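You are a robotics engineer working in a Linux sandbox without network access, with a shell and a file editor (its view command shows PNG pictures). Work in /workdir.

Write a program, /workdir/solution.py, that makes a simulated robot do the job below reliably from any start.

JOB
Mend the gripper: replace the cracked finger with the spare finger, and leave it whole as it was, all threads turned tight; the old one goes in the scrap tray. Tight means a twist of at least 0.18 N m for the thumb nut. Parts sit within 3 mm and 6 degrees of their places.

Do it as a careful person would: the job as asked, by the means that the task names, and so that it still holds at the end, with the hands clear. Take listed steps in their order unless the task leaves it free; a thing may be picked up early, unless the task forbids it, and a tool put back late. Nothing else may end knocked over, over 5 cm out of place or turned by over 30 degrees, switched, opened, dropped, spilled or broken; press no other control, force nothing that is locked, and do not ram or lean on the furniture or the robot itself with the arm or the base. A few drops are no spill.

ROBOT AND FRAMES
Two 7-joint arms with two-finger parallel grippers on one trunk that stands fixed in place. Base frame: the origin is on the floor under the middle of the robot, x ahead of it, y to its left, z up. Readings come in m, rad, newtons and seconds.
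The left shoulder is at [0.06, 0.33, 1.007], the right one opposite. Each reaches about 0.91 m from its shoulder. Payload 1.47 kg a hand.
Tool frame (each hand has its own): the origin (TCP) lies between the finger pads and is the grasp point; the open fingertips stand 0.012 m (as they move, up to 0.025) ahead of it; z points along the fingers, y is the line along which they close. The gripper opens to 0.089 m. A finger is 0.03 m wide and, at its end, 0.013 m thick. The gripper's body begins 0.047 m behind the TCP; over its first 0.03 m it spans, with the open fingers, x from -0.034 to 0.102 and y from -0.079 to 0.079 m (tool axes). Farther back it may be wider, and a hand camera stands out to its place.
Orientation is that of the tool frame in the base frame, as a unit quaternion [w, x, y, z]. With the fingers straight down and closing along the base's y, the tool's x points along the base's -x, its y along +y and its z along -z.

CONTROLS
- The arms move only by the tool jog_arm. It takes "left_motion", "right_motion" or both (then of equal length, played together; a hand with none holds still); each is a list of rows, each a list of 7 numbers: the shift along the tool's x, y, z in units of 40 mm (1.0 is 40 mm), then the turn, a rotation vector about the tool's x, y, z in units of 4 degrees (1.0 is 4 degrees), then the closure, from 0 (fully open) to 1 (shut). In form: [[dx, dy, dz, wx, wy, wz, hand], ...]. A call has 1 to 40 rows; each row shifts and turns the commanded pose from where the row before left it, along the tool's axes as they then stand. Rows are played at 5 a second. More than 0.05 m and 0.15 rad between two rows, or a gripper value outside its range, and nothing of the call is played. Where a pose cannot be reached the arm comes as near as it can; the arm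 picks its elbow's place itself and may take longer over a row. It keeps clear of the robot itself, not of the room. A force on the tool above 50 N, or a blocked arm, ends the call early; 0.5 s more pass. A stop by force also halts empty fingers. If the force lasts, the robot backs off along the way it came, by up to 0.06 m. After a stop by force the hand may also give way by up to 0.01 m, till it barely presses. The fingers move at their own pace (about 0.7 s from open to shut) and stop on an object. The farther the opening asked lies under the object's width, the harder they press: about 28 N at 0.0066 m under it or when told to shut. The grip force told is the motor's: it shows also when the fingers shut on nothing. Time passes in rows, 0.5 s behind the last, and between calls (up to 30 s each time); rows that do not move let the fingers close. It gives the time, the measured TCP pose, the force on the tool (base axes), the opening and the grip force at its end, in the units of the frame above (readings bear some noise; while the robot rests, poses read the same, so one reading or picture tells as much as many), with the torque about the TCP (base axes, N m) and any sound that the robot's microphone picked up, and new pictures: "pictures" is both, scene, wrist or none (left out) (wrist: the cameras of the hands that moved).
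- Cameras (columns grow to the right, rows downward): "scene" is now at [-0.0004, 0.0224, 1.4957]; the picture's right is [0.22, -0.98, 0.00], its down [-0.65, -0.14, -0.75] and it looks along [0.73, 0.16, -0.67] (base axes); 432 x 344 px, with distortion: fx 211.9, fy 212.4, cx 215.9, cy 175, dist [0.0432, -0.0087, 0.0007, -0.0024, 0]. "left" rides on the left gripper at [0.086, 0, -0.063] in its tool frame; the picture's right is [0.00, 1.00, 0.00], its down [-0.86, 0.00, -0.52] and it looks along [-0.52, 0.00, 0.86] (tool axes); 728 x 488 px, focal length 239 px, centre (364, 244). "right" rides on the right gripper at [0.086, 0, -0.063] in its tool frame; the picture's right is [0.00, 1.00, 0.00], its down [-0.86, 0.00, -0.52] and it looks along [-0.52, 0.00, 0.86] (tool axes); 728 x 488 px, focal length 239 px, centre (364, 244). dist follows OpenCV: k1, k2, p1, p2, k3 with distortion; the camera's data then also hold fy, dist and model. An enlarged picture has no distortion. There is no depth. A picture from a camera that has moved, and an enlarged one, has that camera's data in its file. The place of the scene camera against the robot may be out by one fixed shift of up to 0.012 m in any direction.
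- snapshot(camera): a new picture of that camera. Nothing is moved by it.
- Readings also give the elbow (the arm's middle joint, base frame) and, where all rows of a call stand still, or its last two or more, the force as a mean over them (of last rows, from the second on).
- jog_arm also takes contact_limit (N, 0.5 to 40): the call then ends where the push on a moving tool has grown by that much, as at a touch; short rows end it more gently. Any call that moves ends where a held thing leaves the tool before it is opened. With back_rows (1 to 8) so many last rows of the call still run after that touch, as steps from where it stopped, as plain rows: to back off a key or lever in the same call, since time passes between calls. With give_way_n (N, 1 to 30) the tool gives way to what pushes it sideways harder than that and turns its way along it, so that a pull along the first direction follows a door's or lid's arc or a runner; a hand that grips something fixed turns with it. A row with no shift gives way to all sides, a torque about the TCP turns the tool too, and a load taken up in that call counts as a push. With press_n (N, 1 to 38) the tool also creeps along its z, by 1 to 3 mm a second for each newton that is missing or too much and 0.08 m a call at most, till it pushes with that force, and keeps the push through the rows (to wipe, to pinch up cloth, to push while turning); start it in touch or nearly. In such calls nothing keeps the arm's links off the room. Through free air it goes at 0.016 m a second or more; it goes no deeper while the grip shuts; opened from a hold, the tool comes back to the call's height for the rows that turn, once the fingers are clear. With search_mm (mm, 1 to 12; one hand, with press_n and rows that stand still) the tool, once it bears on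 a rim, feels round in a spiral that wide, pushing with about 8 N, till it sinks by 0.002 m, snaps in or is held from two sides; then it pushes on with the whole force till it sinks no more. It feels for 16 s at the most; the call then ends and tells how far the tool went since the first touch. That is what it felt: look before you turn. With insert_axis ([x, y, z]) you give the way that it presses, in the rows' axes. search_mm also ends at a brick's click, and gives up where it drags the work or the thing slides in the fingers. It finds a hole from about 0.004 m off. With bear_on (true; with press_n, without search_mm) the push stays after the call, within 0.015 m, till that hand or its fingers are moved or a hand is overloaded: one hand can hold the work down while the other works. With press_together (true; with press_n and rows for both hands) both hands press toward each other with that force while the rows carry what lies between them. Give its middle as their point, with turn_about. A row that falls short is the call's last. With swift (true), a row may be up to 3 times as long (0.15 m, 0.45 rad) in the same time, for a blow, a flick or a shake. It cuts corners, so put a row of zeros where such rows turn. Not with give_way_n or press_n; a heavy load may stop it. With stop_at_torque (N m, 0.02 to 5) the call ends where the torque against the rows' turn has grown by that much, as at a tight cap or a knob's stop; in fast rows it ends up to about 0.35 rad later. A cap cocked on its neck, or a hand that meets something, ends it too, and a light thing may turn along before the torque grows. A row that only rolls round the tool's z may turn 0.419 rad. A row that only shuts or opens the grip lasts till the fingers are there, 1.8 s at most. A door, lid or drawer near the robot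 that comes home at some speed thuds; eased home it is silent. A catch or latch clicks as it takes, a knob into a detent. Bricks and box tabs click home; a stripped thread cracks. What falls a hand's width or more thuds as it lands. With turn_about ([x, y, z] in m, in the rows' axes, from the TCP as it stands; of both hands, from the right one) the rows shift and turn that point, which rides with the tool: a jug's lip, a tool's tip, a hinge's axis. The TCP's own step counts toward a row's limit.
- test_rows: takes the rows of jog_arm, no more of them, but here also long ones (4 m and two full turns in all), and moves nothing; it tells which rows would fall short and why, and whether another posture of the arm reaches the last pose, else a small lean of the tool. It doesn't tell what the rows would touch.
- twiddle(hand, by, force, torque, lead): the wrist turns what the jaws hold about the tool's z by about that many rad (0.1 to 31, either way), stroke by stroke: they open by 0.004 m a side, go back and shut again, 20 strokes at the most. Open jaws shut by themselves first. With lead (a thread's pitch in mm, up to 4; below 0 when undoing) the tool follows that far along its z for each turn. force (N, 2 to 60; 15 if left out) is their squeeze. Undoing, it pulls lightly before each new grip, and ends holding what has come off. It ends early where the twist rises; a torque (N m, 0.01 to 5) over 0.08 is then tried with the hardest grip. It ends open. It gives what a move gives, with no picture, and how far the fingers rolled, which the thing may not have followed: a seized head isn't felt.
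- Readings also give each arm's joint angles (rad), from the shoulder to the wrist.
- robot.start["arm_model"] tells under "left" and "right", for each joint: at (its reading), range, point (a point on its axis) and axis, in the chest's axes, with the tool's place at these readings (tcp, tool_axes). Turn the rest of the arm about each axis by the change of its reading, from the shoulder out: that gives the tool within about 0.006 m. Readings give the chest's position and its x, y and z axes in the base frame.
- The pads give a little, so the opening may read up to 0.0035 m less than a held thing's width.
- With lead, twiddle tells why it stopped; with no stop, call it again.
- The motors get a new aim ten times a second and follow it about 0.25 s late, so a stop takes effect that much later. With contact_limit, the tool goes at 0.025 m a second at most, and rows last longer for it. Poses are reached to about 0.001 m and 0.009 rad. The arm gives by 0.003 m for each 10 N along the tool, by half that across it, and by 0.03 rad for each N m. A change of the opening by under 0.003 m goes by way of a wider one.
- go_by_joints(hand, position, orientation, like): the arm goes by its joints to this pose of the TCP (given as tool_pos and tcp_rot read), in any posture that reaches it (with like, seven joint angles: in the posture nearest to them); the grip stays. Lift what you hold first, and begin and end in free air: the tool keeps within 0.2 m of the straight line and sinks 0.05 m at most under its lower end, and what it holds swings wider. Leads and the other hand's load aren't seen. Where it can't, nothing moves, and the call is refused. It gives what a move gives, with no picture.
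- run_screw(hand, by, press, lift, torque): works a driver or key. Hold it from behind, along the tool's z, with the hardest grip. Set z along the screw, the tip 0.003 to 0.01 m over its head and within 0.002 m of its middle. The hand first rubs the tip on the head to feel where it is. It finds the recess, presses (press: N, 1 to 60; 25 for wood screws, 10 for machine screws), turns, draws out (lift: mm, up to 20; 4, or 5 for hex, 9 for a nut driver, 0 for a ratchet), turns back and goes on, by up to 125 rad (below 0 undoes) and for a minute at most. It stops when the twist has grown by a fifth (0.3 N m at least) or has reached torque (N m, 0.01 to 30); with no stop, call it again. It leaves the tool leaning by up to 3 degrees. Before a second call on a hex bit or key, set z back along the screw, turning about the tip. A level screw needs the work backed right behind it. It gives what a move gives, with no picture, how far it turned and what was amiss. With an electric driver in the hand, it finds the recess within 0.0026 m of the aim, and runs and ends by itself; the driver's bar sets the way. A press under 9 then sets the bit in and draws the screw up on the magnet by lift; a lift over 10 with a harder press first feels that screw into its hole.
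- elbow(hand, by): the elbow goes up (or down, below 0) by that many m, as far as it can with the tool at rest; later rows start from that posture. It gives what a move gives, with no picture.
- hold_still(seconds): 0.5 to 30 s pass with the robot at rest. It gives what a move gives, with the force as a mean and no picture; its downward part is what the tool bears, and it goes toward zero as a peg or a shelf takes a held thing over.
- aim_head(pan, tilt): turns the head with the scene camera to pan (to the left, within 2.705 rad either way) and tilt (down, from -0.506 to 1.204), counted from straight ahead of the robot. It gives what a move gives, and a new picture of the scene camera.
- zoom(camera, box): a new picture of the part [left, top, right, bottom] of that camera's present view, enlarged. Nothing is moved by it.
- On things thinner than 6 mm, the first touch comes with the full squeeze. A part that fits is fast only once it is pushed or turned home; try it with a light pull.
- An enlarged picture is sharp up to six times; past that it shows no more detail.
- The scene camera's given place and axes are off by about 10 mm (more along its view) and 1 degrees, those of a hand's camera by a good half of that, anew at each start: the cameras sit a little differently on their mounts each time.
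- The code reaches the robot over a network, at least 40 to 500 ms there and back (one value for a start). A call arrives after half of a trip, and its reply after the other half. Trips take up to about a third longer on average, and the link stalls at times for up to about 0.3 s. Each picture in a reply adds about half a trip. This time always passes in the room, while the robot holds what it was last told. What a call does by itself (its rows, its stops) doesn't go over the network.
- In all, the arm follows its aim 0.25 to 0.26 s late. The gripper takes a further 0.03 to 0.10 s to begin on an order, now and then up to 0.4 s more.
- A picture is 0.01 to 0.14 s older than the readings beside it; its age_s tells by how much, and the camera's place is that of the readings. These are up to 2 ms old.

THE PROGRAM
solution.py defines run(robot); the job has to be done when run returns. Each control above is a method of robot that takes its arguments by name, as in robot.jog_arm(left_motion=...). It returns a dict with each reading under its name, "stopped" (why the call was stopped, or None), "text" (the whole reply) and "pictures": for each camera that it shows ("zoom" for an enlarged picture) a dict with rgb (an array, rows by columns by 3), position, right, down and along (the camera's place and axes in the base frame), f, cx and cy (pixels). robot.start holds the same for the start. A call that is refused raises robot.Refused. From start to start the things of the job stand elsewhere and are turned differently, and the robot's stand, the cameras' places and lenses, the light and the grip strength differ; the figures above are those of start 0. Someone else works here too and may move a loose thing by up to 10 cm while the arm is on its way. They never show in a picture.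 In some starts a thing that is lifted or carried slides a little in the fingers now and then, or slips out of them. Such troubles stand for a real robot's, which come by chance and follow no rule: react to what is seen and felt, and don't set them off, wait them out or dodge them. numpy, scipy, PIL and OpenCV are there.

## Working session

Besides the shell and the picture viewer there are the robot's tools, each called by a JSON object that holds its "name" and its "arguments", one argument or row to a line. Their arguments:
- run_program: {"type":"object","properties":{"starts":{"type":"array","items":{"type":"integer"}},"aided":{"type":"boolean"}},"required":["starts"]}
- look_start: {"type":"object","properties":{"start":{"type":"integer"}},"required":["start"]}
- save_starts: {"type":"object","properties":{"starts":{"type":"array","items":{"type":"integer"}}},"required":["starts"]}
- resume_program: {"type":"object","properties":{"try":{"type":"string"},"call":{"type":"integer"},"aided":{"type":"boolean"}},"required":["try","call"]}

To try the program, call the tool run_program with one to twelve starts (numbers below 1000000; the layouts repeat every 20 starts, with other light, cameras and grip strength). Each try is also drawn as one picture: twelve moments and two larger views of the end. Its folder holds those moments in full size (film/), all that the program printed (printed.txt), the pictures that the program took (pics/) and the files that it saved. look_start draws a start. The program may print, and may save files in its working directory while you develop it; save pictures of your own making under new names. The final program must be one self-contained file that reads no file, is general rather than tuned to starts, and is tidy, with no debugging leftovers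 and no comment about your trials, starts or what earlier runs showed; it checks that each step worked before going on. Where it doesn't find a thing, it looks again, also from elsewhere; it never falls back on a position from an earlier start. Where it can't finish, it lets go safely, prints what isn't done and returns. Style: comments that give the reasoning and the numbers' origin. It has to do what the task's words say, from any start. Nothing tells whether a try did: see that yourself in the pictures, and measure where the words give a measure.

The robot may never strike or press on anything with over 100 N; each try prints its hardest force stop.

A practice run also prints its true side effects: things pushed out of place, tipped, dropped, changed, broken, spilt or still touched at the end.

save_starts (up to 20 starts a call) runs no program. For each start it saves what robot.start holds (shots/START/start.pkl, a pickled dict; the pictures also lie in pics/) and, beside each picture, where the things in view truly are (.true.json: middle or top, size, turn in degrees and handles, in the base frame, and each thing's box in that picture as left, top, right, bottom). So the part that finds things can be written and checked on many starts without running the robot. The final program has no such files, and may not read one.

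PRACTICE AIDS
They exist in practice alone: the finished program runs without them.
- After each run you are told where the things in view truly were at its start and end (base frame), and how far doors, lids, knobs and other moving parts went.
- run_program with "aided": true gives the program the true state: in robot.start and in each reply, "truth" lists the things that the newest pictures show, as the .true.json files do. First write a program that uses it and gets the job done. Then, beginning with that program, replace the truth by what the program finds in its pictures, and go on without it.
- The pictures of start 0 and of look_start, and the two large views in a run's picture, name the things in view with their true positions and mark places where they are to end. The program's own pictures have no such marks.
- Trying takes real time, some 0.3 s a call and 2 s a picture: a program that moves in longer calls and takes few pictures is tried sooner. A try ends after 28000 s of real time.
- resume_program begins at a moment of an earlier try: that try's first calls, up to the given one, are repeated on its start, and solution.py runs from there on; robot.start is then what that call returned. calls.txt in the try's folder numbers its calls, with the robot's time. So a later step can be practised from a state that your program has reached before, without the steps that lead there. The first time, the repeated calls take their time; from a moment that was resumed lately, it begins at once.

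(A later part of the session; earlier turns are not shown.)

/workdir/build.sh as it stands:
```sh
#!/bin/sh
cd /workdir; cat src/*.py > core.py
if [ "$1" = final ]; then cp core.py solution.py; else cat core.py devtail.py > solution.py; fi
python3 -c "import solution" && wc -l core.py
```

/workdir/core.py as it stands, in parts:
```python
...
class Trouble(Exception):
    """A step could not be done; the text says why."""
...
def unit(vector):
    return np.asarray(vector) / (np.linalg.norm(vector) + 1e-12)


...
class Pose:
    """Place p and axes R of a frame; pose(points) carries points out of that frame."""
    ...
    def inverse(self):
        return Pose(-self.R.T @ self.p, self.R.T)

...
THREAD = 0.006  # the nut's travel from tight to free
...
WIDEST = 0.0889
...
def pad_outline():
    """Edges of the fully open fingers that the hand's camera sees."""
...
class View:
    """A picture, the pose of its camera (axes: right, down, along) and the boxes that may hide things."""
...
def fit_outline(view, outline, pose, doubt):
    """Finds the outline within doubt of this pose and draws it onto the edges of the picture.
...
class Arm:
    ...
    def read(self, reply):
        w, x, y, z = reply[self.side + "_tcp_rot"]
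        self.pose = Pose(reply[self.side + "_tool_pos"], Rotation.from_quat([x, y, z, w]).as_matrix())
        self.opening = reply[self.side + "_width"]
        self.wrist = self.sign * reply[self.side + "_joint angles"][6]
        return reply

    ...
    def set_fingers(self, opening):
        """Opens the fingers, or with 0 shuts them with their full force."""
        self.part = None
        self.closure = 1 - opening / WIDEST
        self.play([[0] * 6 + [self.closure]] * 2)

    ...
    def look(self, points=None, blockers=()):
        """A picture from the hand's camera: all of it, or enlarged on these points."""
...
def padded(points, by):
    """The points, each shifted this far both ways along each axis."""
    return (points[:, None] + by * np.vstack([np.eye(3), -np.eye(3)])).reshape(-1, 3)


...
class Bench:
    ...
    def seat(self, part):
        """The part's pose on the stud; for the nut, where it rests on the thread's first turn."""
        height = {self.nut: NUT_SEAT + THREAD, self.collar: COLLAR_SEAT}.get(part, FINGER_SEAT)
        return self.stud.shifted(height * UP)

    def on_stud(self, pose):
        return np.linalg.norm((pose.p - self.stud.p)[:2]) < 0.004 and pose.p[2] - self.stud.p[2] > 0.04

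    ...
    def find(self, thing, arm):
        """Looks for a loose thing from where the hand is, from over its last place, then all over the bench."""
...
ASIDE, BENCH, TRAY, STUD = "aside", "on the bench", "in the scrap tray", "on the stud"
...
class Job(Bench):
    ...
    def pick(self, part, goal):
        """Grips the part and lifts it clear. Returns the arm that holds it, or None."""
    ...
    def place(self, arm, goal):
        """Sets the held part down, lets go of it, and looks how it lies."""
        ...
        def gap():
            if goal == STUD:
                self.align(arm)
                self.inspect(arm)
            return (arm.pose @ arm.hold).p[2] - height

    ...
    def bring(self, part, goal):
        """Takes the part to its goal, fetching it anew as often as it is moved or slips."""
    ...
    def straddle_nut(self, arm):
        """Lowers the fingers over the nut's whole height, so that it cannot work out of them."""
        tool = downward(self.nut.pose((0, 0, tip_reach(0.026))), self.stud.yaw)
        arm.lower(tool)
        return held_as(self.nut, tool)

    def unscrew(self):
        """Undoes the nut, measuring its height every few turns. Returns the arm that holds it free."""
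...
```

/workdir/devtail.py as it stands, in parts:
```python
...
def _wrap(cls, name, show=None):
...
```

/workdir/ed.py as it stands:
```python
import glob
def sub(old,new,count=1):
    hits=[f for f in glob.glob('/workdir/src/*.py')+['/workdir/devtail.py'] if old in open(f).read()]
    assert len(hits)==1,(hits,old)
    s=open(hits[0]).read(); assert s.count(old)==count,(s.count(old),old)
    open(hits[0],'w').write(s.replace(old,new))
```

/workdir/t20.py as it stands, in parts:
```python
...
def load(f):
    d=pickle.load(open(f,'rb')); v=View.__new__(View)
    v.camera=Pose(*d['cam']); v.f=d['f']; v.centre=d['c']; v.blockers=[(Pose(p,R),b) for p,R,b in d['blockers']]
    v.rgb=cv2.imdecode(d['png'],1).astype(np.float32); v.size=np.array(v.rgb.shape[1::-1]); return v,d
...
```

```bash
cd /workdir && cat > rel.py <<'E'
import sys,re,glob,numpy as np
def vec(l):
    m=re.search(r'\[([-\d. ]+)\] y(-?[\d.]+) t([\d.]+)',l[12:]); return (np.array(m.group(1).split(),float),float(m.group(2)),float(m.group(3))) if m else None
name=sys.argv[1]
for d in sys.argv[2:]:
    L=open(d+'/log.txt').read().split('\n'); state=0; prev=None; touch=''
    for l in L:
        if '> bring' in l: state = name in l and 'on the stud' in l
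        if not state: continue
        if '= measure' in l and name in l:
            v=vec(l)
            if touch=='open':
                print(d[5:], l[1:4], 'held', prev[0], 'r %.1f'%np.hypot(*prev[0][:2]), 'F',F,T, '->', (v[0],v[2]) if v else None); touch=''
            prev=v or prev
        if ' jog ' in l and 'co=6' in l: F=re.search(r'F (\[[^]]*\])',l).group(1); T='TOUCH' in l; low=True
        if ' jog ' in l and re.search(r'(le|ri)=2 ',l) and prev is not None and np.hypot(*prev[0][:2])<6 and prev[0][2]>40 and float(re.search(r' w ([\d.]+)',l).group(1))>30 and 'inspect' in last: touch='open'
        last=l
E
python3 rel.py "thumb nut" runs/024_* runs/029_* runs/030_* runs/034_* | sed 's/array//; s/  */ /g' | sort -t r -k3 | cut -c1-140
```

```text
034_start114 168 held [-0.1 -0. 74.1] r 0.1 F [-1 -1 0] True -> (([-0.2, -0.1, 74.2]), 0.2)
024_start16 186 held [-0.2 -0.1 74. ] r 0.2 F [ 0 -1 0] True -> (([-0.1, -0. , 73.8]), 0.3)
024_start3 140 held [-0.2 0. 74. ] r 0.2 F [ 0 -1 3] False -> (([ 0.1, 0.3, 74.8]), 0.4)
029_start105 144 held [-0.2 0. 74. ] r 0.2 F [ 0 0 -1] True -> (([-0.2, 0.1, 73.9]), 0.2)
030_start111 229 held [-0.2 -0.1 73.9] r 0.2 F [ 1 -1 0] True -> (([-0.2, -0.1, 73.8]), 0.2)
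030_start105 165 held [-0.2 -0. 74. ] r 0.2 F [-1 0 0] True -> (([-0.1, -0.1, 74.2]), 0.0)
024_start5 148 held [-0.2 0.1 74. ] r 0.2 F [-1 0 0] True -> (([-0.1, 0.1, 74. ]), 0.5)
034_start111 135 held [-0.2 -0.1 73.9] r 0.2 F [-1 0 1] False -> (([-0. , -0. , 74.3]), 0.3)
029_start100 140 held [-0.2 0. 74. ] r 0.2 F [-1 0 2] False -> (([-0. , -0.1, 74.4]), 0.1)
030_start109 309 held [-0.2 -0.1 74. ] r 0.2 F [-3 -1 2] False -> (([-0.2, -0. , 73.9]), 0.2)
034_start110 157 held [-0.2 -0. 74. ] r 0.2 F [-3 -2 2] True -> (([-0.2, -0. , 74.2]), 0.2)
029_start102 170 held [-0.2 0. 74. ] r 0.2 F [0 0 3] False -> (([-0.1, 0.1, 74.2]), 0.1)
034_start117 239 held [-0.2 -0.1 74. ] r 0.2 F [0 2 4] False -> (([-0.2, -0. , 73.9]), 0.3)
030_start116 222 held [-0.2 -0. 73.9] r 0.2 F [1 0 0] True -> (([-0.1, -0.1, 74.1]), 0.2)
029_start106 163 held [-0.2 -0. 74. ] r 0.2 F [1 0 0] True -> (([-0.1, -0.1, 74.3]), 0.3)
029_start104 167 held [-0.2 -0. 74. ] r 0.2 F [2 1 0] True -> (([-0.1, -0.1, 73.9]), 0.1)
034_start113 144 held [-0.3 -0. 74. ] r 0.3 F [ 0 -1 0] True -> (([-0.1, -0. , 74.3]), 0.3)
029_start103 193 held [-0.3 -0.1 73.9] r 0.3 F [-1 0 3] False -> (([-0.7, -0.3, 72. ]), 0.2)
024_start10 139 held [-0.3 -0.1 73.9] r 0.3 F [-2 -1 3] False -> (([-0.2, -0.1, 73.9]), 0.3)
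030_start108 183 held [-0.2 -0.2 74. ] r 0.3 F [-2 -3 1] True -> (([-0.3, -0. , 73.6]), 0.5)
024_start15 189 held [-0.3 -0. 74. ] r 0.3 F [-2 0 4] False -> (([-0. , -0. , 74.3]), 0.1)
029_start107 145 held [-0.3 -0.1 73.8] r 0.3 F [-3 -2 1] False -> (([-0.3, 0. , 73.6]), 0.3)
030_start103 271 held [-0.3 -0.1 73.9] r 0.3 F [-5 -2 2] False -> (([-0.7, -0. , 72.5]), 0.1)
034_start109 197 held [-0.3 -0.1 73.9] r 0.3 F [0 0 0] True -> (([-0. , 0.1, 74.5]), 0.2)
029_start101 139 held [-0.3 -0. 74. ] r 0.3 F [0 0 0] True -> (([-0.2, -0.1, 74. ]), 0.4)
034_start118 170 held [-0.3 -0.1 74. ] r 0.3 F [0 0 0] True -> (([-0.2, 0. , 73.9]), 0.1)
024_start13 147 held [-0.3 -0. 73.9] r 0.3 F [0 0 2] False -> (([-0.1, -0. , 74.3]), 0.1)
024_start6 141 held [-0.3 -0.1 73.9] r 0.3 F [0 1 0] True -> (([-0.1, -0. , 74.1]), 0.2)
024_start7 138 held [-0.4 0. 73.9] r 0.4 F [0 0 0] True -> (([-0.3, 0.1, 73.9]), 0.2)
034_start112 134 held [-0.4 -0. 73.8] r 0.4 F [0 1 2] False -> (([-0.2, -0.1, 74.1]), 0.1)
034_start115 202 held [ 2.1 -0.9 75. ] r 2.3 F [-2 -1 3] False -> (([ 2.7, -1. , 74.8]), 5.2)
034_start108 160 held [-0.2 2.4 77.2] r 2.4 F [ 3 0 -3] True -> (([-0.1, 0.2, 74. ]), 0.5)
034_start116 278 held [ 2.2 -1.1 75.1] r 2.5 F [0 0 0] True -> None
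```

```bash
cd /workdir && python3 rel.py "collar" runs/024_* runs/029_* runs/030_* runs/034_* | sed 's/array//; s/  */ /g' | cut -c1-140; python3 rel.py "spare" runs/024_* runs/029_* runs/034_* | sed 's/array//; s/  */ /g' | cut -c1-140
```

```text
024_start10 119 held [ 1. 0.5 60.7] r 1.1 F [-1 -1 4] False -> (([-0.1, 0.2, 59.9]), 3.4)
024_start13 127 held [-0.2 0.6 59.8] r 0.6 F [-2 -1 4] False -> (([ 0.2, 0.6, 60.2]), 3.8)
024_start15 169 held [-1.4 -0.6 59.6] r 1.5 F [-1 2 3] False -> (([-0.9, -0.4, 59.8]), 3.8)
024_start16 165 held [-0. 0.2 60.5] r 0.2 F [-1 0 4] False -> (([-0.8, 0.2, 60. ]), 3.6)
024_start3 123 held [-0.1 0.7 60.4] r 0.7 F [-2 0 4] False -> (([ 0.3, 0.7, 60.8]), 0.2)
024_start5 127 held [-1. -0.2 59.9] r 1.0 F [-1 0 5] False -> (([ 0.6, -0.4, 61.6]), 1.6)
024_start6 120 held [ 0.7 -0.2 60.4] r 0.7 F [1 0 0] True -> (([ 1.5, -0.1, 61.2]), 0.2)
024_start7 117 held [ 0.5 0.7 60.9] r 0.9 F [ 0 -1 3] False -> (([-0.2, 0.7, 60.5]), 0.3)
029_start100 123 held [-0.5 0.5 59.5] r 0.7 F [0 0 1] True -> (([-1.1, 0.5, 58.9]), 4.9)
029_start101 121 held [-0.1 -0.8 60.3] r 0.8 F [0 1 0] True -> (([-0.6, -0.8, 59.7]), 3.3)
029_start102 153 held [-0. 0.1 60.3] r 0.1 F [-2 0 4] False -> (([ 0.1, -0. , 60.6]), 0.3)
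029_start103 176 held [-2.3 0. 58.8] r 2.3 F [0 0 1] False -> (([-1.9, 0. , 59.3]), 4.1)
029_start104 149 held [ 0.9 0. 60.7] r 0.9 F [0 0 0] True -> (([ 0.2, -0.1, 60.6]), 0.2)
029_start105 126 held [-0.8 -0.5 60. ] r 0.9 F [0 0 2] False -> (([ 0.5, -0.4, 61.3]), 0.4)
029_start106 145 held [ 0.7 0. 60.3] r 0.7 F [ 0 -1 -1] True -> (([ 0.8, 0. , 60.9]), 3.4)
029_start107 128 held [-1. 0.2 60.2] r 1.0 F [2 0 1] False -> (([-0.8, -0.1, 60. ]), 3.3)
030_start103 199 held [-1. -0.5 58.9] r 1.1 F [-2 1 3] False -> (([-0.4, -0.4, 59.6]), 4.1)
030_start105 147 held [ 0. -0.5 59.9] r 0.5 F [0 1 0] True -> (([ 1.5, -0.4, 61.2]), 0.5)
030_start108 163 held [-1.2 0.8 59.4] r 1.4 F [-1 -2 1] False -> (([-1. , 0.5, 59. ]), 4.4)
030_start109 292 held [-0.4 -0.2 59.5] r 0.4 F [-1 0 0] True -> (([-0.2, -0.2, 58.9]), 1.3)
030_start111 211 held [-0.8 0.3 59.1] r 0.9 F [-2 -1 3] False -> (([-0. , 0.4, 59.7]), 4.7)
030_start116 204 held [-3.4 -0.8 57.6] r 3.5 F [1 2 5] False -> (([-0.7, -0.8, 59.6]), 3.6)
034_start108 142 held [ 1. 0.3 60.6] r 1.0 F [-1 1 4] False -> (([ 0.9, 0.1, 60.7]), 0.7)
034_start109 179 held [-0.3 0.1 59.4] r 0.3 F [-3 0 3] False -> (([-1. , -0.1, 58.7]), 4.7)
034_start110 139 held [-0.5 0.1 60.5] r 0.5 F [0 0 3] False -> (([-0.3, 0. , 60.8]), 0.3)
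034_start111 118 held [-0.4 0.2 60.2] r 0.4 F [0 1 3] False -> (([-1.1, 0.2, 59.3]), 4.2)
034_start112 117 held [-0.5 0.4 59.5] r 0.6 F [0 1 1] False -> (([-0.6, 0.4, 59.5]), 1.8)
034_start113 125 held [ 0.2 0.6 60.5] r 0.6 F [0 0 4] False -> (([ 0.7, 0.6, 61.2]), 0.3)
034_start114 150 held [ 0.6 0.4 60.5] r 0.7 F [0 0 2] False -> (([ 0.8, 0.4, 61. ]), 0.6)
034_start115 185 held [-0.2 0. 59.6] r 0.2 F [-4 1 2] False -> (([-0.7, 0.1, 59. ]), 4.3)
034_start116 222 held [ 1.1 -0.2 60.6] r 1.1 F [0 0 0] True -> (([-0. , -0.2, 59.9]), 4.0)
034_start117 203 held [ 0.9 -0.1 60.5] r 0.9 F [-4 -1 4] False -> (([ 1.4, -0.1, 61.1]), 0.4)
034_start118 152 held [ 0.3 0.5 60.1] r 0.6 F [ 0 -1 4] False -> (([ 0.3, 0.5, 60.2]), 0.8)
024_start10 99 held [ 0.4 0.5 48.3] r 0.6 F [0 0 0] True -> (([ 0.3, 0. , 51.2]), 4.6)
024_start13 97 held [ 0.2 0.1 47.8] r 0.2 F [-2 0 2] False -> (([ 0.2, -0.1, 51.5]), 5.0)
024_start15 145 held [ 0.1 -0.3 48. ] r 0.3 F [-1 -1 0] True -> (([ 0.2, 0.1, 51.6]), 5.3)
024_start16 133 held [-0.4 -0.2 48. ] r 0.4 F [0 0 5] False -> (([-0.2, 0. , 49.2]), 1.3)
024_start3 106 held [-0.6 -0.1 47.9] r 0.6 F [ 0 -1 0] True -> (([-0.4, -0.2, 48.9]), 1.4)
024_start5 103 held [ 0.3 -0.4 48.3] r 0.5 F [0 1 0] True -> (([ 0.1, 0.2, 50.6]), 4.4)
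024_start6 102 held [ 0.4 -0.1 48.1] r 0.4 F [ 1 -1 1] True -> (([ 0.1, 0.1, 51.7]), 5.4)
024_start7 99 held [-0.3 -0.7 47.5] r 0.8 F [-1 0 1] True -> (([-0.3, 0.1, 50.3]), 3.3)
029_start100 104 held [ 0.5 -0.2 48.3] r 0.5 F [-1 0 0] True -> (([ 0.4, -0. , 51.7]), 5.3)
029_start101 101 held [-0.5 0.1 48.3] r 0.5 F [3 0 1] False -> (([-0.3, 0.3, 48.8]), 0.5)
029_start102 135 held [ 0.7 -0.3 48.4] r 0.8 F [-3 0 2] False -> (([ 0.3, -0.2, 51.7]), 5.5)
029_start103 156 held [-0.4 0.4 48.5] r 0.6 F [ 0 -1 0] True -> (([-1.7, 0.8, 47. ]), 0.5)
029_start104 130 held [-0. -0.1 47.9] r 0.1 F [-1 -1 5] False -> (([-0.8, -0.1, 50.5]), 3.8)
029_start105 108 held [ 0.2 -0. 48. ] r 0.2 F [-1 1 2] False -> (([-0.2, -0. , 51.4]), 5.2)
029_start106 123 held [ 0.2 -0.7 48.1] r 0.7 F [0 1 0] True -> (([-0.1, -0.3, 51.1]), 4.2)
029_start107 108 held [ 0. -0.5 48. ] r 0.5 F [-1 2 4] False -> (([-0.1, -0.2, 50.9]), 4.3)
034_start108 115 held [-0.4 -0.1 48.4] r 0.4 F [-2 -1 2] False -> (([ 0.1, 0.5, 51.2]), 3.6)
034_start109 149 held [ 0.2 0.1 47.9] r 0.2 F [-1 1 2] False -> (([-0. , -0.5, 51.8]), 5.5)
034_start110 122 held [-0.1 -0.2 48. ] r 0.2 F [-1 0 3] False -> (([ 0.2, -0.1, 51.4]), 4.4)
034_start111 100 held [-0.4 0.2 48. ] r 0.4 F [0 0 0] True -> (([-0. , 0.2, 51.2]), 4.2)
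034_start112 98 held [-0.2 0.6 48.1] r 0.6 F [ 0 -2 1] False -> (([ 0.1, 0.3, 51.1]), 3.3)
034_start113 108 held [ 0. -0.3 48.8] r 0.3 F [0 0 0] True -> (([-0.1, -0.2, 49.5]), 2.2)
034_start114 132 held [-0.6 -0.8 48.2] r 1.0 F [0 3 1] True -> (([-0.7, -0.5, 49.2]), 1.1)
034_start115 153 held [-0.1 -0.5 48. ] r 0.5 F [2 2 1] True -> (([-0.3, -0.5, 48. ]), 0.3)
034_start116 204 held [-0.4 0.3 48.3] r 0.5 F [-2 -1 4] False -> (([-0.3, -0. , 48.7]), 1.1)
034_start117 186 held [-0.3 0.3 48.3] r 0.4 F [ 0 -1 2] False -> (([-0.6, 0.3, 48.8]), 0.9)
034_start118 134 held [ 0.3 0.1 48.2] r 0.3 F [-1 0 3] False -> (([ 0. , -0.2, 51.1]), 4.9)
```

View /workdir/runs/034_start116/film.png

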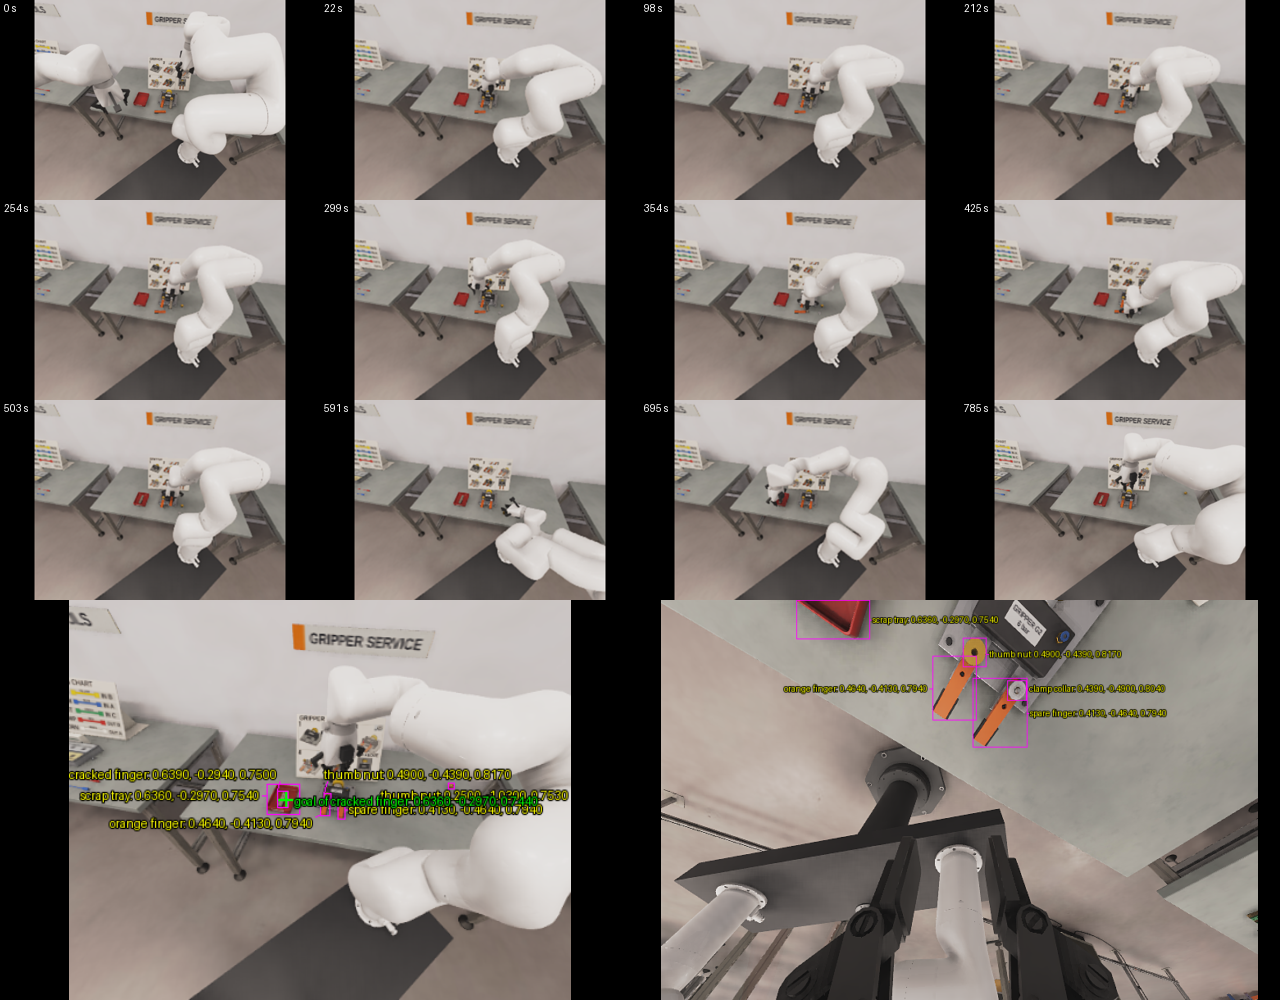

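```bash
cd /workdir && python3 - <<'E'
from ed import sub
sub('''        """The camera sits some mm off its given place; the open fingers in its picture tell by how much."""
        if self.calibrated:
            return
        if self.opening < WIDEST - 0.001:
            self.set_fingers(WIDEST)
        outline = pad_outline()
        view = self.look(self.pose(padded(outline[:, 0], 0.013)))
        view.blockers = []
        fingers, share = fit_outline(view, outline, self.pose, [0.013] * 3 + [0.012] * 3)
        if share > 0.7:
            self.mount, self.calibrated = fingers.inverse() @ view.camera, True
''','''        """The camera sits off its given place; the open fingers in its picture tell by how much.

        That is typically 0.004 across its view and 0.007 along it, so the first search covers 0.03.
        """
        if self.calibrated:
            return
        if self.opening < WIDEST - 0.001:
            self.set_fingers(WIDEST)
        outline, given = pad_outline(), self.mount
        for shift, turn in ((0.03, 0), (0.005, 0.012)):
            view = self.look(self.pose(padded(outline[:, 0], shift)))
            view.blockers = []
            fingers, share = fit_outline(view, outline, self.pose, [shift] * 3 + [turn] * 3)
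            self.mount = fingers.inverse() @ view.camera
        self.calibrated = share > 0.7
        if not self.calibrated:
            self.mount = given
''')
sub('''        left = gap()
        if goal == STUD and arm.part is self.spare''','''        left = gap()
        if goal == STUD and arm.part is self.nut:
            return self.threaded(arm.pose @ arm.hold)
        if goal == STUD and arm.part is self.spare''')
sub('''        # Until it is clamped, a finger tips forward by 5 degrees and its hole stands 0.003 high.
        offset = self.seat(part).inverse() @ part.pose
        return (self.on_stud(part.pose) and offset.p[2] < 0.0045 and offset.tilt < 0.14
                and (part.round or abs(offset.yaw) < 0.06))
''','''        if part is self.nut:
            return self.threaded(part.pose)
        # Until it is clamped, a finger tips forward by 5 degrees and its hole stands 0.003 high.
        offset = self.seat(part).inverse() @ part.pose
        return (self.on_stud(part.pose) and offset.p[2] < 0.0045 and offset.tilt < 0.14
                and (part.round or abs(offset.yaw) < 0.06))
''')
sub('''arm = self.unscrew() if part is self.nut and self.on_stud(part.pose) else self.pick(part, goal)''',
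    '''arm = self.unscrew() if part is self.nut and self.threaded(part.pose) else self.pick(part, goal)''')
sub('''    def nut_rise(self, arm):
        """Brings the hand over the nut and measures how far that stands over its tight place."""
''','''    def threaded(self, pose):
        """Whether the thread holds a nut at this pose: it centres it. One that only rests on the stud topples."""
        offset = self.seat(self.nut).inverse() @ pose
        return np.hypot(*offset.p[:2]) < 0.0012 and -2 * THREAD < offset.p[2] < 0.002 and offset.tilt < 0.06

    def nut_rise(self, arm):
        """Brings the hand over the nut and measures how far that stands over its tight place.

        If it is not on the thread, it is looked for and None is returned.
        """
''')
sub('''        raise Trouble("the thumb nut is not seen on its stud")
''','''        self.find(self.nut, arm)
        return None
''')
sub('''            left = THREAD - self.nut_rise(arm)
            hold = self.straddle_nut(arm)
''','''            rise = self.nut_rise(arm)
            if rise is None:
                return None
            left, hold = THREAD - rise, self.straddle_nut(arm)
''')
sub('''        """Undoes the nut, measuring its height every few turns. Returns the arm that holds it free."""''',
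    '''        """Undoes the nut, measuring its height every few turns. Returns the arm that holds it free, or None."""''')
sub('''        for _ in range(10):
            rise = self.nut_rise(arm)
            if borne >= 2 and rise < 0.0006:
''','''        for _ in range(12):
            self.bring(self.nut, STUD)
            rise = self.nut_rise(arm)
            if rise is None:
                continue
            if borne >= 2 and rise < 0.0006:
''')
sub('''for y in (0, -0.2, 0.2, -0.4, 0.4)]''','''for y in (0, -0.2, 0.2, -0.4, 0.4, -0.6, 0.6)]''')
sub('''_wrap(Job, 'nut_rise', lambda s, a, r: round(r * 1e3, 2))''','''_wrap(Job, 'nut_rise', lambda s, a, r: r and round(r * 1e3, 2))''')
E
./build.sh
cat > tcal.py <<'E'
import sys,glob,json,numpy as np,cv2,pickle,time
from core import *
# first stage on the wide start pictures, against the mount that the run found
import re
seen=set(); worst=[]
for d in sorted(glob.glob('runs/0[23][0-9]_*')):
    st=d.split('_')[-1]
    if st in seen: continue
    try: L=open(d+'/log.txt').read()
    except: continue
    seen.add(st)
    for side in ('left','right'):
        m=re.search(r'calibrate %s (\w+) \[([^]]*)\]'%side,L)
        if not m: continue
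        pic=json.load(open(f'{d}/pics/000_{side}.json')); pic['rgb']=cv2.imread(f'{d}/pics/000_{side}.png')[...,::-1]
        v=View(pic)
        mount=Pose((0.086,0,-0.063),np.column_stack([(0,1,0),unit((-0.856,0,-0.5175)),unit((-0.5175,0,0.856))]))
        tool=v.camera@mount.inverse(); t=time.time()
        f,sh=fit_outline(v,pad_outline(),tool,[0.03]*3+[0]*3)
        got=(f.inverse()@v.camera).p*1e3; ref=np.array(m.group(2).split(),float)
        e=np.linalg.norm(got-ref)
        if e>2 or sh<0.8: print(st,side,m.group(1),got.round(1),ref,round(sh,2),round(time.time()-t,1))
        worst.append(e)
print(len(worst),np.sort(worst).round(1)[-8:])
E
python3 tcal.py
```

```text
1573 core.py
start13 right True [ 82.1  -3.9 -64.6] [ 82.4  -2.7 -65. ] 0.7 0.3
start15 left True [ 83.   -2.1 -58.1] [ 83.   -2.1 -57.7] 0.72 0.3
start15 right True [ 81.9   1.2 -64.5] [ 81.4   1.2 -65.1] 0.69 0.3
start3 right True [ 85.   -0.7 -58.3] [ 85.3  -0.5 -58.2] 0.72 0.3
start6 left True [ 83.2  -1.1 -67. ] [ 83.1  -1.9 -67.5] 0.76 0.3
start0 left True [ 90.5  -1.2 -66.5] [ 90.9  -0.4 -65.4] 0.72 0.3
start1 left True [ 77.    2.7 -51.5] [ 77.2   2.7 -50.8] 0.72 0.3
start11 right True [ 88.4  -4.5 -64.8] [ 88.4  -4.  -65.3] 0.73 0.3
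start12 left True [ 87.3  -0.2 -51.6] [ 87.2  -0.6 -51.5] 0.71 0.3
start9 left True [ 88.7  -2.  -60.5] [ 88.6  -2.6 -61.2] 0.74 0.3
start101 left True [ 85.8  -1.9 -77.7] [ 85.9  -2.  -76.8] 0.75 0.3
start102 left True [ 86.3  -0.2 -70.1] [ 85.9  -0.3 -69.9] 0.66 0.3
start103 right True [ 84.6  -5.1 -65.5] [ 85.   -5.4 -64.9] 0.74 0.3
start105 right True [ 92.1   2.9 -71.8] [ 91.6   2.8 -72.5] 0.64 0.3
start106 left True [ 85.   -1.5 -66.1] [ 84.9  -1.1 -65.8] 0.67 0.3
start106 right True [ 83.   -3.6 -58.6] [ 83.2  -4.1 -59.2] 0.73 0.3
start107 left True [ 89.9 -11.1 -66.6] [ 89.9 -11.8 -66.2] 0.77 0.3
start107 right True [ 87.8  -7.  -63.1] [ 87.3  -6.8 -63.6] 0.71 0.3
start109 right True [ 86.2   0.2 -59.4] [ 86.4   0.4 -60.6] 0.58 0.3
start111 right True [ 85.5  -1.5 -64.9] [ 85.2  -1.9 -64.7] 0.63 0.3
start113 left True [ 84.4  -0.  -62.8] [ 84.5  -1.2 -63. ] 0.76 0.3
start113 right True [ 87.3   6.5 -58.9] [ 87.5   6.1 -58.2] 0.73 0.3
start116 right True [ 88.2   3.7 -58.4] [ 88.2   3.9 -59.6] 0.67 0.3
start110 right True [ 90.2   1.1 -65.2] [ 90.1   2.1 -65.5] 0.69 0.3
start112 left True [ 86.2  -2.5 -59.2] [ 86.1  -2.7 -59.3] 0.55 0.3
start112 right True [ 79.    2.  -60.6] [ 79.1   1.1 -59.9] 0.76 0.3
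start114 right True [ 84.9  -8.  -63.9] [ 84.9  -8.6 -63.5] 0.75 0.3
start117 left True [ 82.9  -2.9 -62.9] [ 83.1  -2.9 -63.3] 0.74 0.3
start117 right True [ 90.3   0.8 -61.3] [ 90.2   1.3 -62.1] 0.75 0.3
start119 left False [ 79.7  -2.5 -45.5] [ 86.    1.4 -63.2] 0.93 0.3
70 [ 1.1  1.2  1.2  1.2  1.3  1.3  1.4 19.2]
```

{"name": "run_program", "arguments": {
  "starts": [119,115,116,120,121,122,123,124,125,126,127,128]
}}

```text
start 119: the program ran to its end; ended at 611 s after 181 calls; force stops 0; side effects: none; picture: runs/035_start119/film.png
truly, at the start (base frame, m): orange finger middle [0.621, 0.036, 0.794], turned -90.0 degrees; clamp collar middle [0.657, 0.036, 0.804], turned -90.0 degrees; spare finger middle [0.698, -0.152, 0.746], turned -111.0 degrees; clamp collar middle [0.657, -0.036, 0.804], turned -90.0 degrees; thumb nut middle [0.657, 0.036, 0.817], turned -90.0 degrees; thumb nut middle [0.657, -0.036, 0.817], turned -90.0 degrees; cracked finger middle [0.621, -0.036, 0.794], turned -90.0 degrees; scrap tray top [0.66, 0.24, 0.744], turned 90.0 degrees
truly, at the end (base frame, m): orange finger middle [0.621, 0.036, 0.794], turned -90.0 degrees; spare finger middle [0.62, -0.036, 0.794], turned -90.0 degrees; clamp collar middle [0.658, -0.036, 0.804], turned -93.0 degrees; thumb nut middle [0.657, -0.036, 0.817], turned -44.0 degrees; cracked finger middle [0.663, 0.24, 0.75], turned -90.0 degrees; scrap tray top [0.66, 0.24, 0.744], turned 90.0 degrees; scrap tray middle [0.66, 0.24, 0.754], turned -90.0 degrees
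The gripper is mended.

start 115: the program ran to its end; ended at 624 s after 204 calls; force stops 0; side effects: none; picture: runs/035_start115/film.png
truly, at the start (base frame, m): orange finger middle [0.62, 0.136, 0.794], turned -90.0 degrees; clamp collar middle [0.657, 0.136, 0.804], turned -90.0 degrees; spare finger middle [0.621, -0.16, 0.746], turned 76.0 degrees; clamp collar middle [0.657, 0.064, 0.804], turned -90.0 degrees; thumb nut middle [0.657, 0.136, 0.817], turned -90.0 degrees; thumb nut middle [0.657, 0.064, 0.817], turned -90.0 degrees; cracked finger middle [0.62, 0.064, 0.794], turned -90.0 degrees; scrap tray top [0.538, 0.062, 0.744], turned 1.0 degrees; scrap tray middle [0.538, 0.062, 0.754], turned -179.0 degrees
truly, at the end (base frame, m): orange finger middle [0.62, 0.136, 0.794], turned -90.0 degrees; spare finger middle [0.621, 0.064, 0.794], turned -90.0 degrees; clamp collar middle [0.658, 0.064, 0.804], turned -133.0 degrees; thumb nut middle [0.657, 0.136, 0.817], turned -90.0 degrees; thumb nut middle [0.657, 0.064, 0.817], turned 80.0 degrees; cracked finger middle [0.541, 0.061, 0.75], turned 0.0 degrees; scrap tray top [0.538, 0.062, 0.744], turned 1.0 degrees
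The gripper is mended.

start 116: the program ran to its end; ended at 706 s after 233 calls; force stops 0; side effects: none; picture: runs/035_start116/film.png
truly, at the start (base frame, m): orange finger middle [0.464, -0.413, 0.794], turned -135.0 degrees; clamp collar middle [0.49, -0.439, 0.804], turned -135.0 degrees; spare finger middle [0.425, -0.362, 0.746], turned 147.0 degrees; clamp collar middle [0.439, -0.49, 0.804], turned -135.0 degrees; thumb nut middle [0.49, -0.439, 0.817], turned -135.0 degrees; thumb nut middle [0.439, -0.49, 0.817], turned -135.0 degrees; cracked finger middle [0.413, -0.464, 0.794], turned -135.0 degrees; scrap tray top [0.636, -0.297, 0.744], turned 45.0 degrees
truly, at the end (base frame, m): orange finger middle [0.464, -0.413, 0.794], turned -135.0 degrees; clamp collar middle [0.49, -0.439, 0.804], turned -135.0 degrees; spare finger middle [0.414, -0.464, 0.794], turned -135.0 degrees; clamp collar middle [0.438, -0.49, 0.804], turned -122.0 degrees; thumb nut middle [0.49, -0.439, 0.817], turned -135.0 degrees; thumb nut middle [0.439, -0.49, 0.817], turned 35.0 degrees; cracked finger middle [0.636, -0.297, 0.75], turned -135.0 degrees; scrap tray top [0.636, -0.297, 0.744], turned 45.0 degrees; scrap tray middle [0.636, -0.297, 0.754], turned -135.0 degrees
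Searching, as the thumb nut slipped out.
The gripper is mended.

start 120: the program ran to its end; ended at 678 s after 195 calls; force stops 0; side effects: none; picture: runs/035_start120/film.png
truly, at the start (base frame, m): orange finger middle [0.62, 0.136, 0.794], turned -90.0 degrees; clamp collar middle [0.657, 0.136, 0.804], turned -90.0 degrees; spare finger middle [0.541, -0.102, 0.746], turned -169.0 degrees; clamp collar middle [0.657, 0.064, 0.804], turned -90.0 degrees; thumb nut middle [0.657, 0.136, 0.817], turned -90.0 degrees; thumb nut middle [0.657, 0.064, 0.817], turned -90.0 degrees; cracked finger middle [0.62, 0.064, 0.794], turned -90.0 degrees; scrap tray top [0.66, 0.34, 0.744], turned 90.0 degrees
truly, at the end (base frame, m): orange finger middle [0.62, 0.136, 0.794], turned -90.0 degrees; spare finger middle [0.62, 0.064, 0.794], turned -90.0 degrees; clamp collar middle [0.658, 0.064, 0.804], turned -135.0 degrees; thumb nut middle [0.657, 0.136, 0.817], turned -90.0 degrees; thumb nut middle [0.657, 0.064, 0.817], turned 110.0 degrees; cracked finger middle [0.664, 0.341, 0.75], turned -90.0 degrees; scrap tray top [0.66, 0.34, 0.744], turned 90.0 degrees; scrap tray middle [0.66, 0.34, 0.754], turned -90.0 degrees
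The gripper is mended.

start 121: the program ran to its end; ended at 571 s after 173 calls; force stops 0; side effects: none; picture: runs/035_start121/film.png
truly, at the start (base frame, m): orange finger middle [0.62, 0.136, 0.794], turned -90.0 degrees; clamp collar middle [0.657, 0.136, 0.804], turned -90.0 degrees; spare finger middle [0.68, -0.135, 0.746], turned 57.0 degrees; clamp collar middle [0.657, 0.064, 0.804], turned -90.0 degrees; thumb nut middle [0.657, 0.136, 0.817], turned -90.0 degrees; thumb nut middle [0.657, 0.064, 0.817], turned -90.0 degrees; cracked finger middle [0.62, 0.064, 0.794], turned -90.0 degrees; scrap tray top [0.66, 0.34, 0.744], turned 90.0 degrees; scrap tray middle [0.66, 0.34, 0.754], turned -90.0 degrees
truly, at the end (base frame, m): orange finger middle [0.62, 0.136, 0.794], turned -90.0 degrees; spare finger middle [0.62, 0.064, 0.794], turned -90.0 degrees; clamp collar middle [0.658, 0.064, 0.804], turned -135.0 degrees; thumb nut middle [0.657, 0.136, 0.817], turned -90.0 degrees; thumb nut middle [0.657, 0.064, 0.817], turned -157.0 degrees; cracked finger middle [0.66, 0.344, 0.75], turned -90.0 degrees; scrap tray top [0.66, 0.34, 0.744], turned 90.0 degrees; scrap tray middle [0.66, 0.34, 0.754], turned -90.0 degrees
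The gripper is mended.

start 122: the program ran to its end; ended at 663 s after 198 calls; force stops 0; side effects: none; picture: runs/035_start122/film.png
truly, at the start (base frame, m): orange finger middle [0.62, 0.036, 0.794], turned -90.0 degrees; clamp collar middle [0.657, 0.036, 0.804], turned -90.0 degrees; spare finger middle [0.603, -0.207, 0.746], turned 105.0 degrees; clamp collar middle [0.657, -0.036, 0.804], turned -90.0 degrees; thumb nut middle [0.657, 0.036, 0.817], turned -90.0 degrees; thumb nut middle [0.657, -0.036, 0.817], turned -90.0 degrees; cracked finger middle [0.621, -0.036, 0.794], turned -90.0 degrees; scrap tray top [0.66, 0.24, 0.744], turned 90.0 degrees; scrap tray middle [0.66, 0.24, 0.754], turned -90.0 degrees
truly, at the end (base frame, m): orange finger middle [0.62, 0.036, 0.794], turned -90.0 degrees; spare finger middle [0.621, -0.036, 0.794], turned -90.0 degrees; clamp collar middle [0.658, -0.036, 0.804], turned -94.0 degrees; thumb nut middle [0.657, 0.036, 0.817], turned -90.0 degrees; thumb nut middle [0.657, -0.036, 0.817], turned 175.0 degrees; cracked finger middle [0.661, 0.24, 0.75], turned -91.0 degrees; scrap tray top [0.66, 0.238, 0.744], turned 90.0 degrees; scrap tray middle [0.66, 0.238, 0.754], turned -90.0 degrees
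The gripper is mended.

start 123: the program ran to its end; ended at 603 s after 188 calls; force stops 0; side effects: none; picture: runs/035_start123/film.png
truly, at the start (base frame, m): orange finger middle [0.67, 0.036, 0.794], turned -90.0 degrees; clamp collar middle [0.707, 0.036, 0.804], turned -90.0 degrees; spare finger middle [0.672, -0.227, 0.746], turned -73.0 degrees; clamp collar middle [0.707, -0.036, 0.804], turned -90.0 degrees; thumb nut middle [0.707, 0.036, 0.817], turned -90.0 degrees; thumb nut middle [0.707, -0.036, 0.817], turned -90.0 degrees; cracked finger middle [0.671, -0.036, 0.794], turned -90.0 degrees; scrap tray top [0.649, 0.121, 0.744], turned -19.0 degrees; scrap tray middle [0.649, 0.121, 0.754], turned 161.0 degrees
truly, at the end (base frame, m): orange finger middle [0.67, 0.036, 0.794], turned -90.0 degrees; spare finger middle [0.67, -0.036, 0.794], turned -90.0 degrees; clamp collar middle [0.708, -0.036, 0.804], turned -91.0 degrees; thumb nut middle [0.707, 0.036, 0.817], turned -90.0 degrees; thumb nut middle [0.707, -0.036, 0.817], turned -97.0 degrees; cracked finger middle [0.651, 0.123, 0.75], turned 159.0 degrees; scrap tray top [0.649, 0.121, 0.744], turned -19.0 degrees
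The gripper is mended.

start 124: the program ran to its end; ended at 672 s after 189 calls; force stops 0; side effects: none; picture: runs/035_start124/film.png
truly, at the start (base frame, m): orange finger middle [0.67, 0.036, 0.794], turned -90.0 degrees; clamp collar middle [0.707, 0.036, 0.804], turned -90.0 degrees; spare finger middle [0.651, -0.196, 0.746], turned 121.0 degrees; clamp collar middle [0.707, -0.036, 0.804], turned -90.0 degrees; thumb nut middle [0.707, 0.036, 0.817], turned -90.0 degrees; thumb nut middle [0.707, -0.036, 0.817], turned -90.0 degrees; cracked finger middle [0.671, -0.036, 0.794], turned -90.0 degrees; scrap tray top [0.71, 0.24, 0.744], turned 90.0 degrees; scrap tray middle [0.71, 0.24, 0.754], turned -90.0 degrees
truly, at the end (base frame, m): orange finger middle [0.67, 0.036, 0.794], turned -90.0 degrees; spare finger middle [0.671, -0.036, 0.794], turned -90.0 degrees; clamp collar middle [0.707, -0.035, 0.804], turned -91.0 degrees; thumb nut middle [0.707, 0.036, 0.817], turned -90.0 degrees; thumb nut middle [0.707, -0.036, 0.817], turned -141.0 degrees; cracked finger middle [0.709, 0.239, 0.75], turned -90.0 degrees; scrap tray top [0.71, 0.24, 0.744], turned 90.0 degrees
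The gripper is mended.

start 125: the program ran to its end; ended at 551 s after 178 calls; force stops 0; side effects: none; picture: runs/035_start125/film.png
truly, at the start (base frame, m): orange finger middle [0.413, 0.464, 0.794], turned -45.0 degrees; clamp collar middle [0.439, 0.49, 0.804], turned -45.0 degrees; spare finger middle [0.643, 0.377, 0.746], turned -144.0 degrees; clamp collar middle [0.49, 0.439, 0.804], turned -45.0 degrees; thumb nut middle [0.439, 0.49, 0.817], turned -45.0 degrees; thumb nut middle [0.49, 0.439, 0.817], turned -45.0 degrees; cracked finger middle [0.464, 0.413, 0.794], turned -45.0 degrees; scrap tray top [0.379, 0.396, 0.744], turned -134.0 degrees; scrap tray middle [0.379, 0.396, 0.754], turned 46.0 degrees; leaflet middle [0.667, 0.721, 0.873], turned -53.0 degrees
truly, at the end (base frame, m): orange finger middle [0.413, 0.464, 0.794], turned -45.0 degrees; spare finger middle [0.464, 0.414, 0.794], turned -45.0 degrees; clamp collar middle [0.489, 0.439, 0.804], turned -81.0 degrees; thumb nut middle [0.439, 0.49, 0.817], turned -45.0 degrees; thumb nut middle [0.49, 0.439, 0.817], turned -143.0 degrees; cracked finger middle [0.387, 0.388, 0.75], turned -135.0 degrees; scrap tray top [0.379, 0.396, 0.744], turned -134.0 degrees; scrap tray middle [0.379, 0.396, 0.754], turned 46.0 degrees
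The gripper is mended.

start 126: the program ran to its end; ended at 589 s after 178 calls; force stops 0; side effects: none; picture: runs/035_start126/film.png
truly, at the start (base frame, m): orange finger middle [0.449, 0.429, 0.794], turned -45.0 degrees; clamp collar middle [0.474, 0.455, 0.804], turned -45.0 degrees; spare finger middle [0.574, 0.222, 0.746], turned 162.0 degrees; clamp collar middle [0.525, 0.404, 0.804], turned -45.0 degrees; thumb nut middle [0.474, 0.455, 0.817], turned -45.0 degrees; thumb nut middle [0.525, 0.404, 0.817], turned -45.0 degrees; cracked finger middle [0.5, 0.378, 0.794], turned -45.0 degrees; scrap tray top [0.429, 0.36, 0.744], turned 26.0 degrees; scrap tray middle [0.429, 0.36, 0.754], turned -154.0 degrees; leaflet middle [0.67, 0.68, 0.873], turned -56.0 degrees
truly, at the end (base frame, m): orange finger middle [0.449, 0.429, 0.794], turned -45.0 degrees; spare finger middle [0.5, 0.378, 0.794], turned -45.0 degrees; clamp collar middle [0.526, 0.404, 0.804], turned -77.0 degrees; thumb nut middle [0.474, 0.455, 0.817], turned -45.0 degrees; thumb nut middle [0.525, 0.404, 0.817], turned -177.0 degrees; cracked finger middle [0.417, 0.356, 0.75], turned -139.0 degrees; scrap tray top [0.429, 0.36, 0.744], turned 26.0 degrees; scrap tray middle [0.429, 0.36, 0.754], turned -154.0 degrees
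The gripper is mended.

start 127: the program ran to its end; ended at 607 s after 216 calls; force stops 0; side effects: none; picture: runs/035_start127/film.png
truly, at the start (base frame, m): orange finger middle [0.62, 0.036, 0.794], turned -90.0 degrees; clamp collar middle [0.657, 0.036, 0.804], turned -90.0 degrees; spare finger middle [0.616, -0.16, 0.746], turned -157.0 degrees; clamp collar middle [0.657, -0.036, 0.804], turned -90.0 degrees; thumb nut middle [0.657, 0.036, 0.817], turned -90.0 degrees; thumb nut middle [0.657, -0.036, 0.817], turned -90.0 degrees; cracked finger middle [0.621, -0.036, 0.794], turned -90.0 degrees; scrap tray top [0.572, 0.096, 0.744], turned 169.0 degrees; scrap tray middle [0.572, 0.096, 0.754], turned -11.0 degrees
truly, at the end (base frame, m): orange finger middle [0.62, 0.036, 0.794], turned -90.0 degrees; clamp collar middle [0.657, 0.036, 0.804], turned -90.0 degrees; spare finger middle [0.62, -0.036, 0.794], turned -90.0 degrees; clamp collar middle [0.657, -0.036, 0.804], turned -104.0 degrees; thumb nut middle [0.657, 0.036, 0.817], turned -90.0 degrees; thumb nut middle [0.657, -0.036, 0.817], turned -146.0 degrees; cracked finger middle [0.572, 0.097, 0.75], turned -41.0 degrees; scrap tray top [0.572, 0.096, 0.744], turned 169.0 degrees
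Searching, as the spare finger slipped out.
The gripper is mended.

start 128: the program ran to its end; ended at 612 s after 204 calls; force stops 0; side effects: none; picture: runs/035_start128/film.png
truly, at the start (base frame, m): orange finger middle [0.62, 0.036, 0.794], turned -90.0 degrees; clamp collar middle [0.657, 0.036, 0.804], turned -90.0 degrees; spare finger middle [0.737, -0.185, 0.746], turned 130.0 degrees; clamp collar middle [0.657, -0.036, 0.804], turned -90.0 degrees; thumb nut middle [0.657, 0.036, 0.817], turned -90.0 degrees; thumb nut middle [0.657, -0.036, 0.817], turned -90.0 degrees; cracked finger middle [0.621, -0.036, 0.794], turned -90.0 degrees; scrap tray top [0.66, 0.24, 0.744], turned 90.0 degrees; scrap tray middle [0.66, 0.24, 0.754], turned -90.0 degrees
truly, at the end (base frame, m): orange finger middle [0.62, 0.036, 0.794], turned -90.0 degrees; spare finger middle [0.621, -0.036, 0.794], turned -91.0 degrees; clamp collar middle [0.658, -0.036, 0.804], turned -71.0 degrees; thumb nut middle [0.657, 0.036, 0.817], turned -90.0 degrees; thumb nut middle [0.657, -0.036, 0.817], turned 112.0 degrees; cracked finger middle [0.665, 0.242, 0.75], turned -90.0 degrees; scrap tray top [0.66, 0.24, 0.744], turned 90.0 degrees; scrap tray middle [0.66, 0.24, 0.754], turned -90.0 degrees
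The gripper is mended.
```

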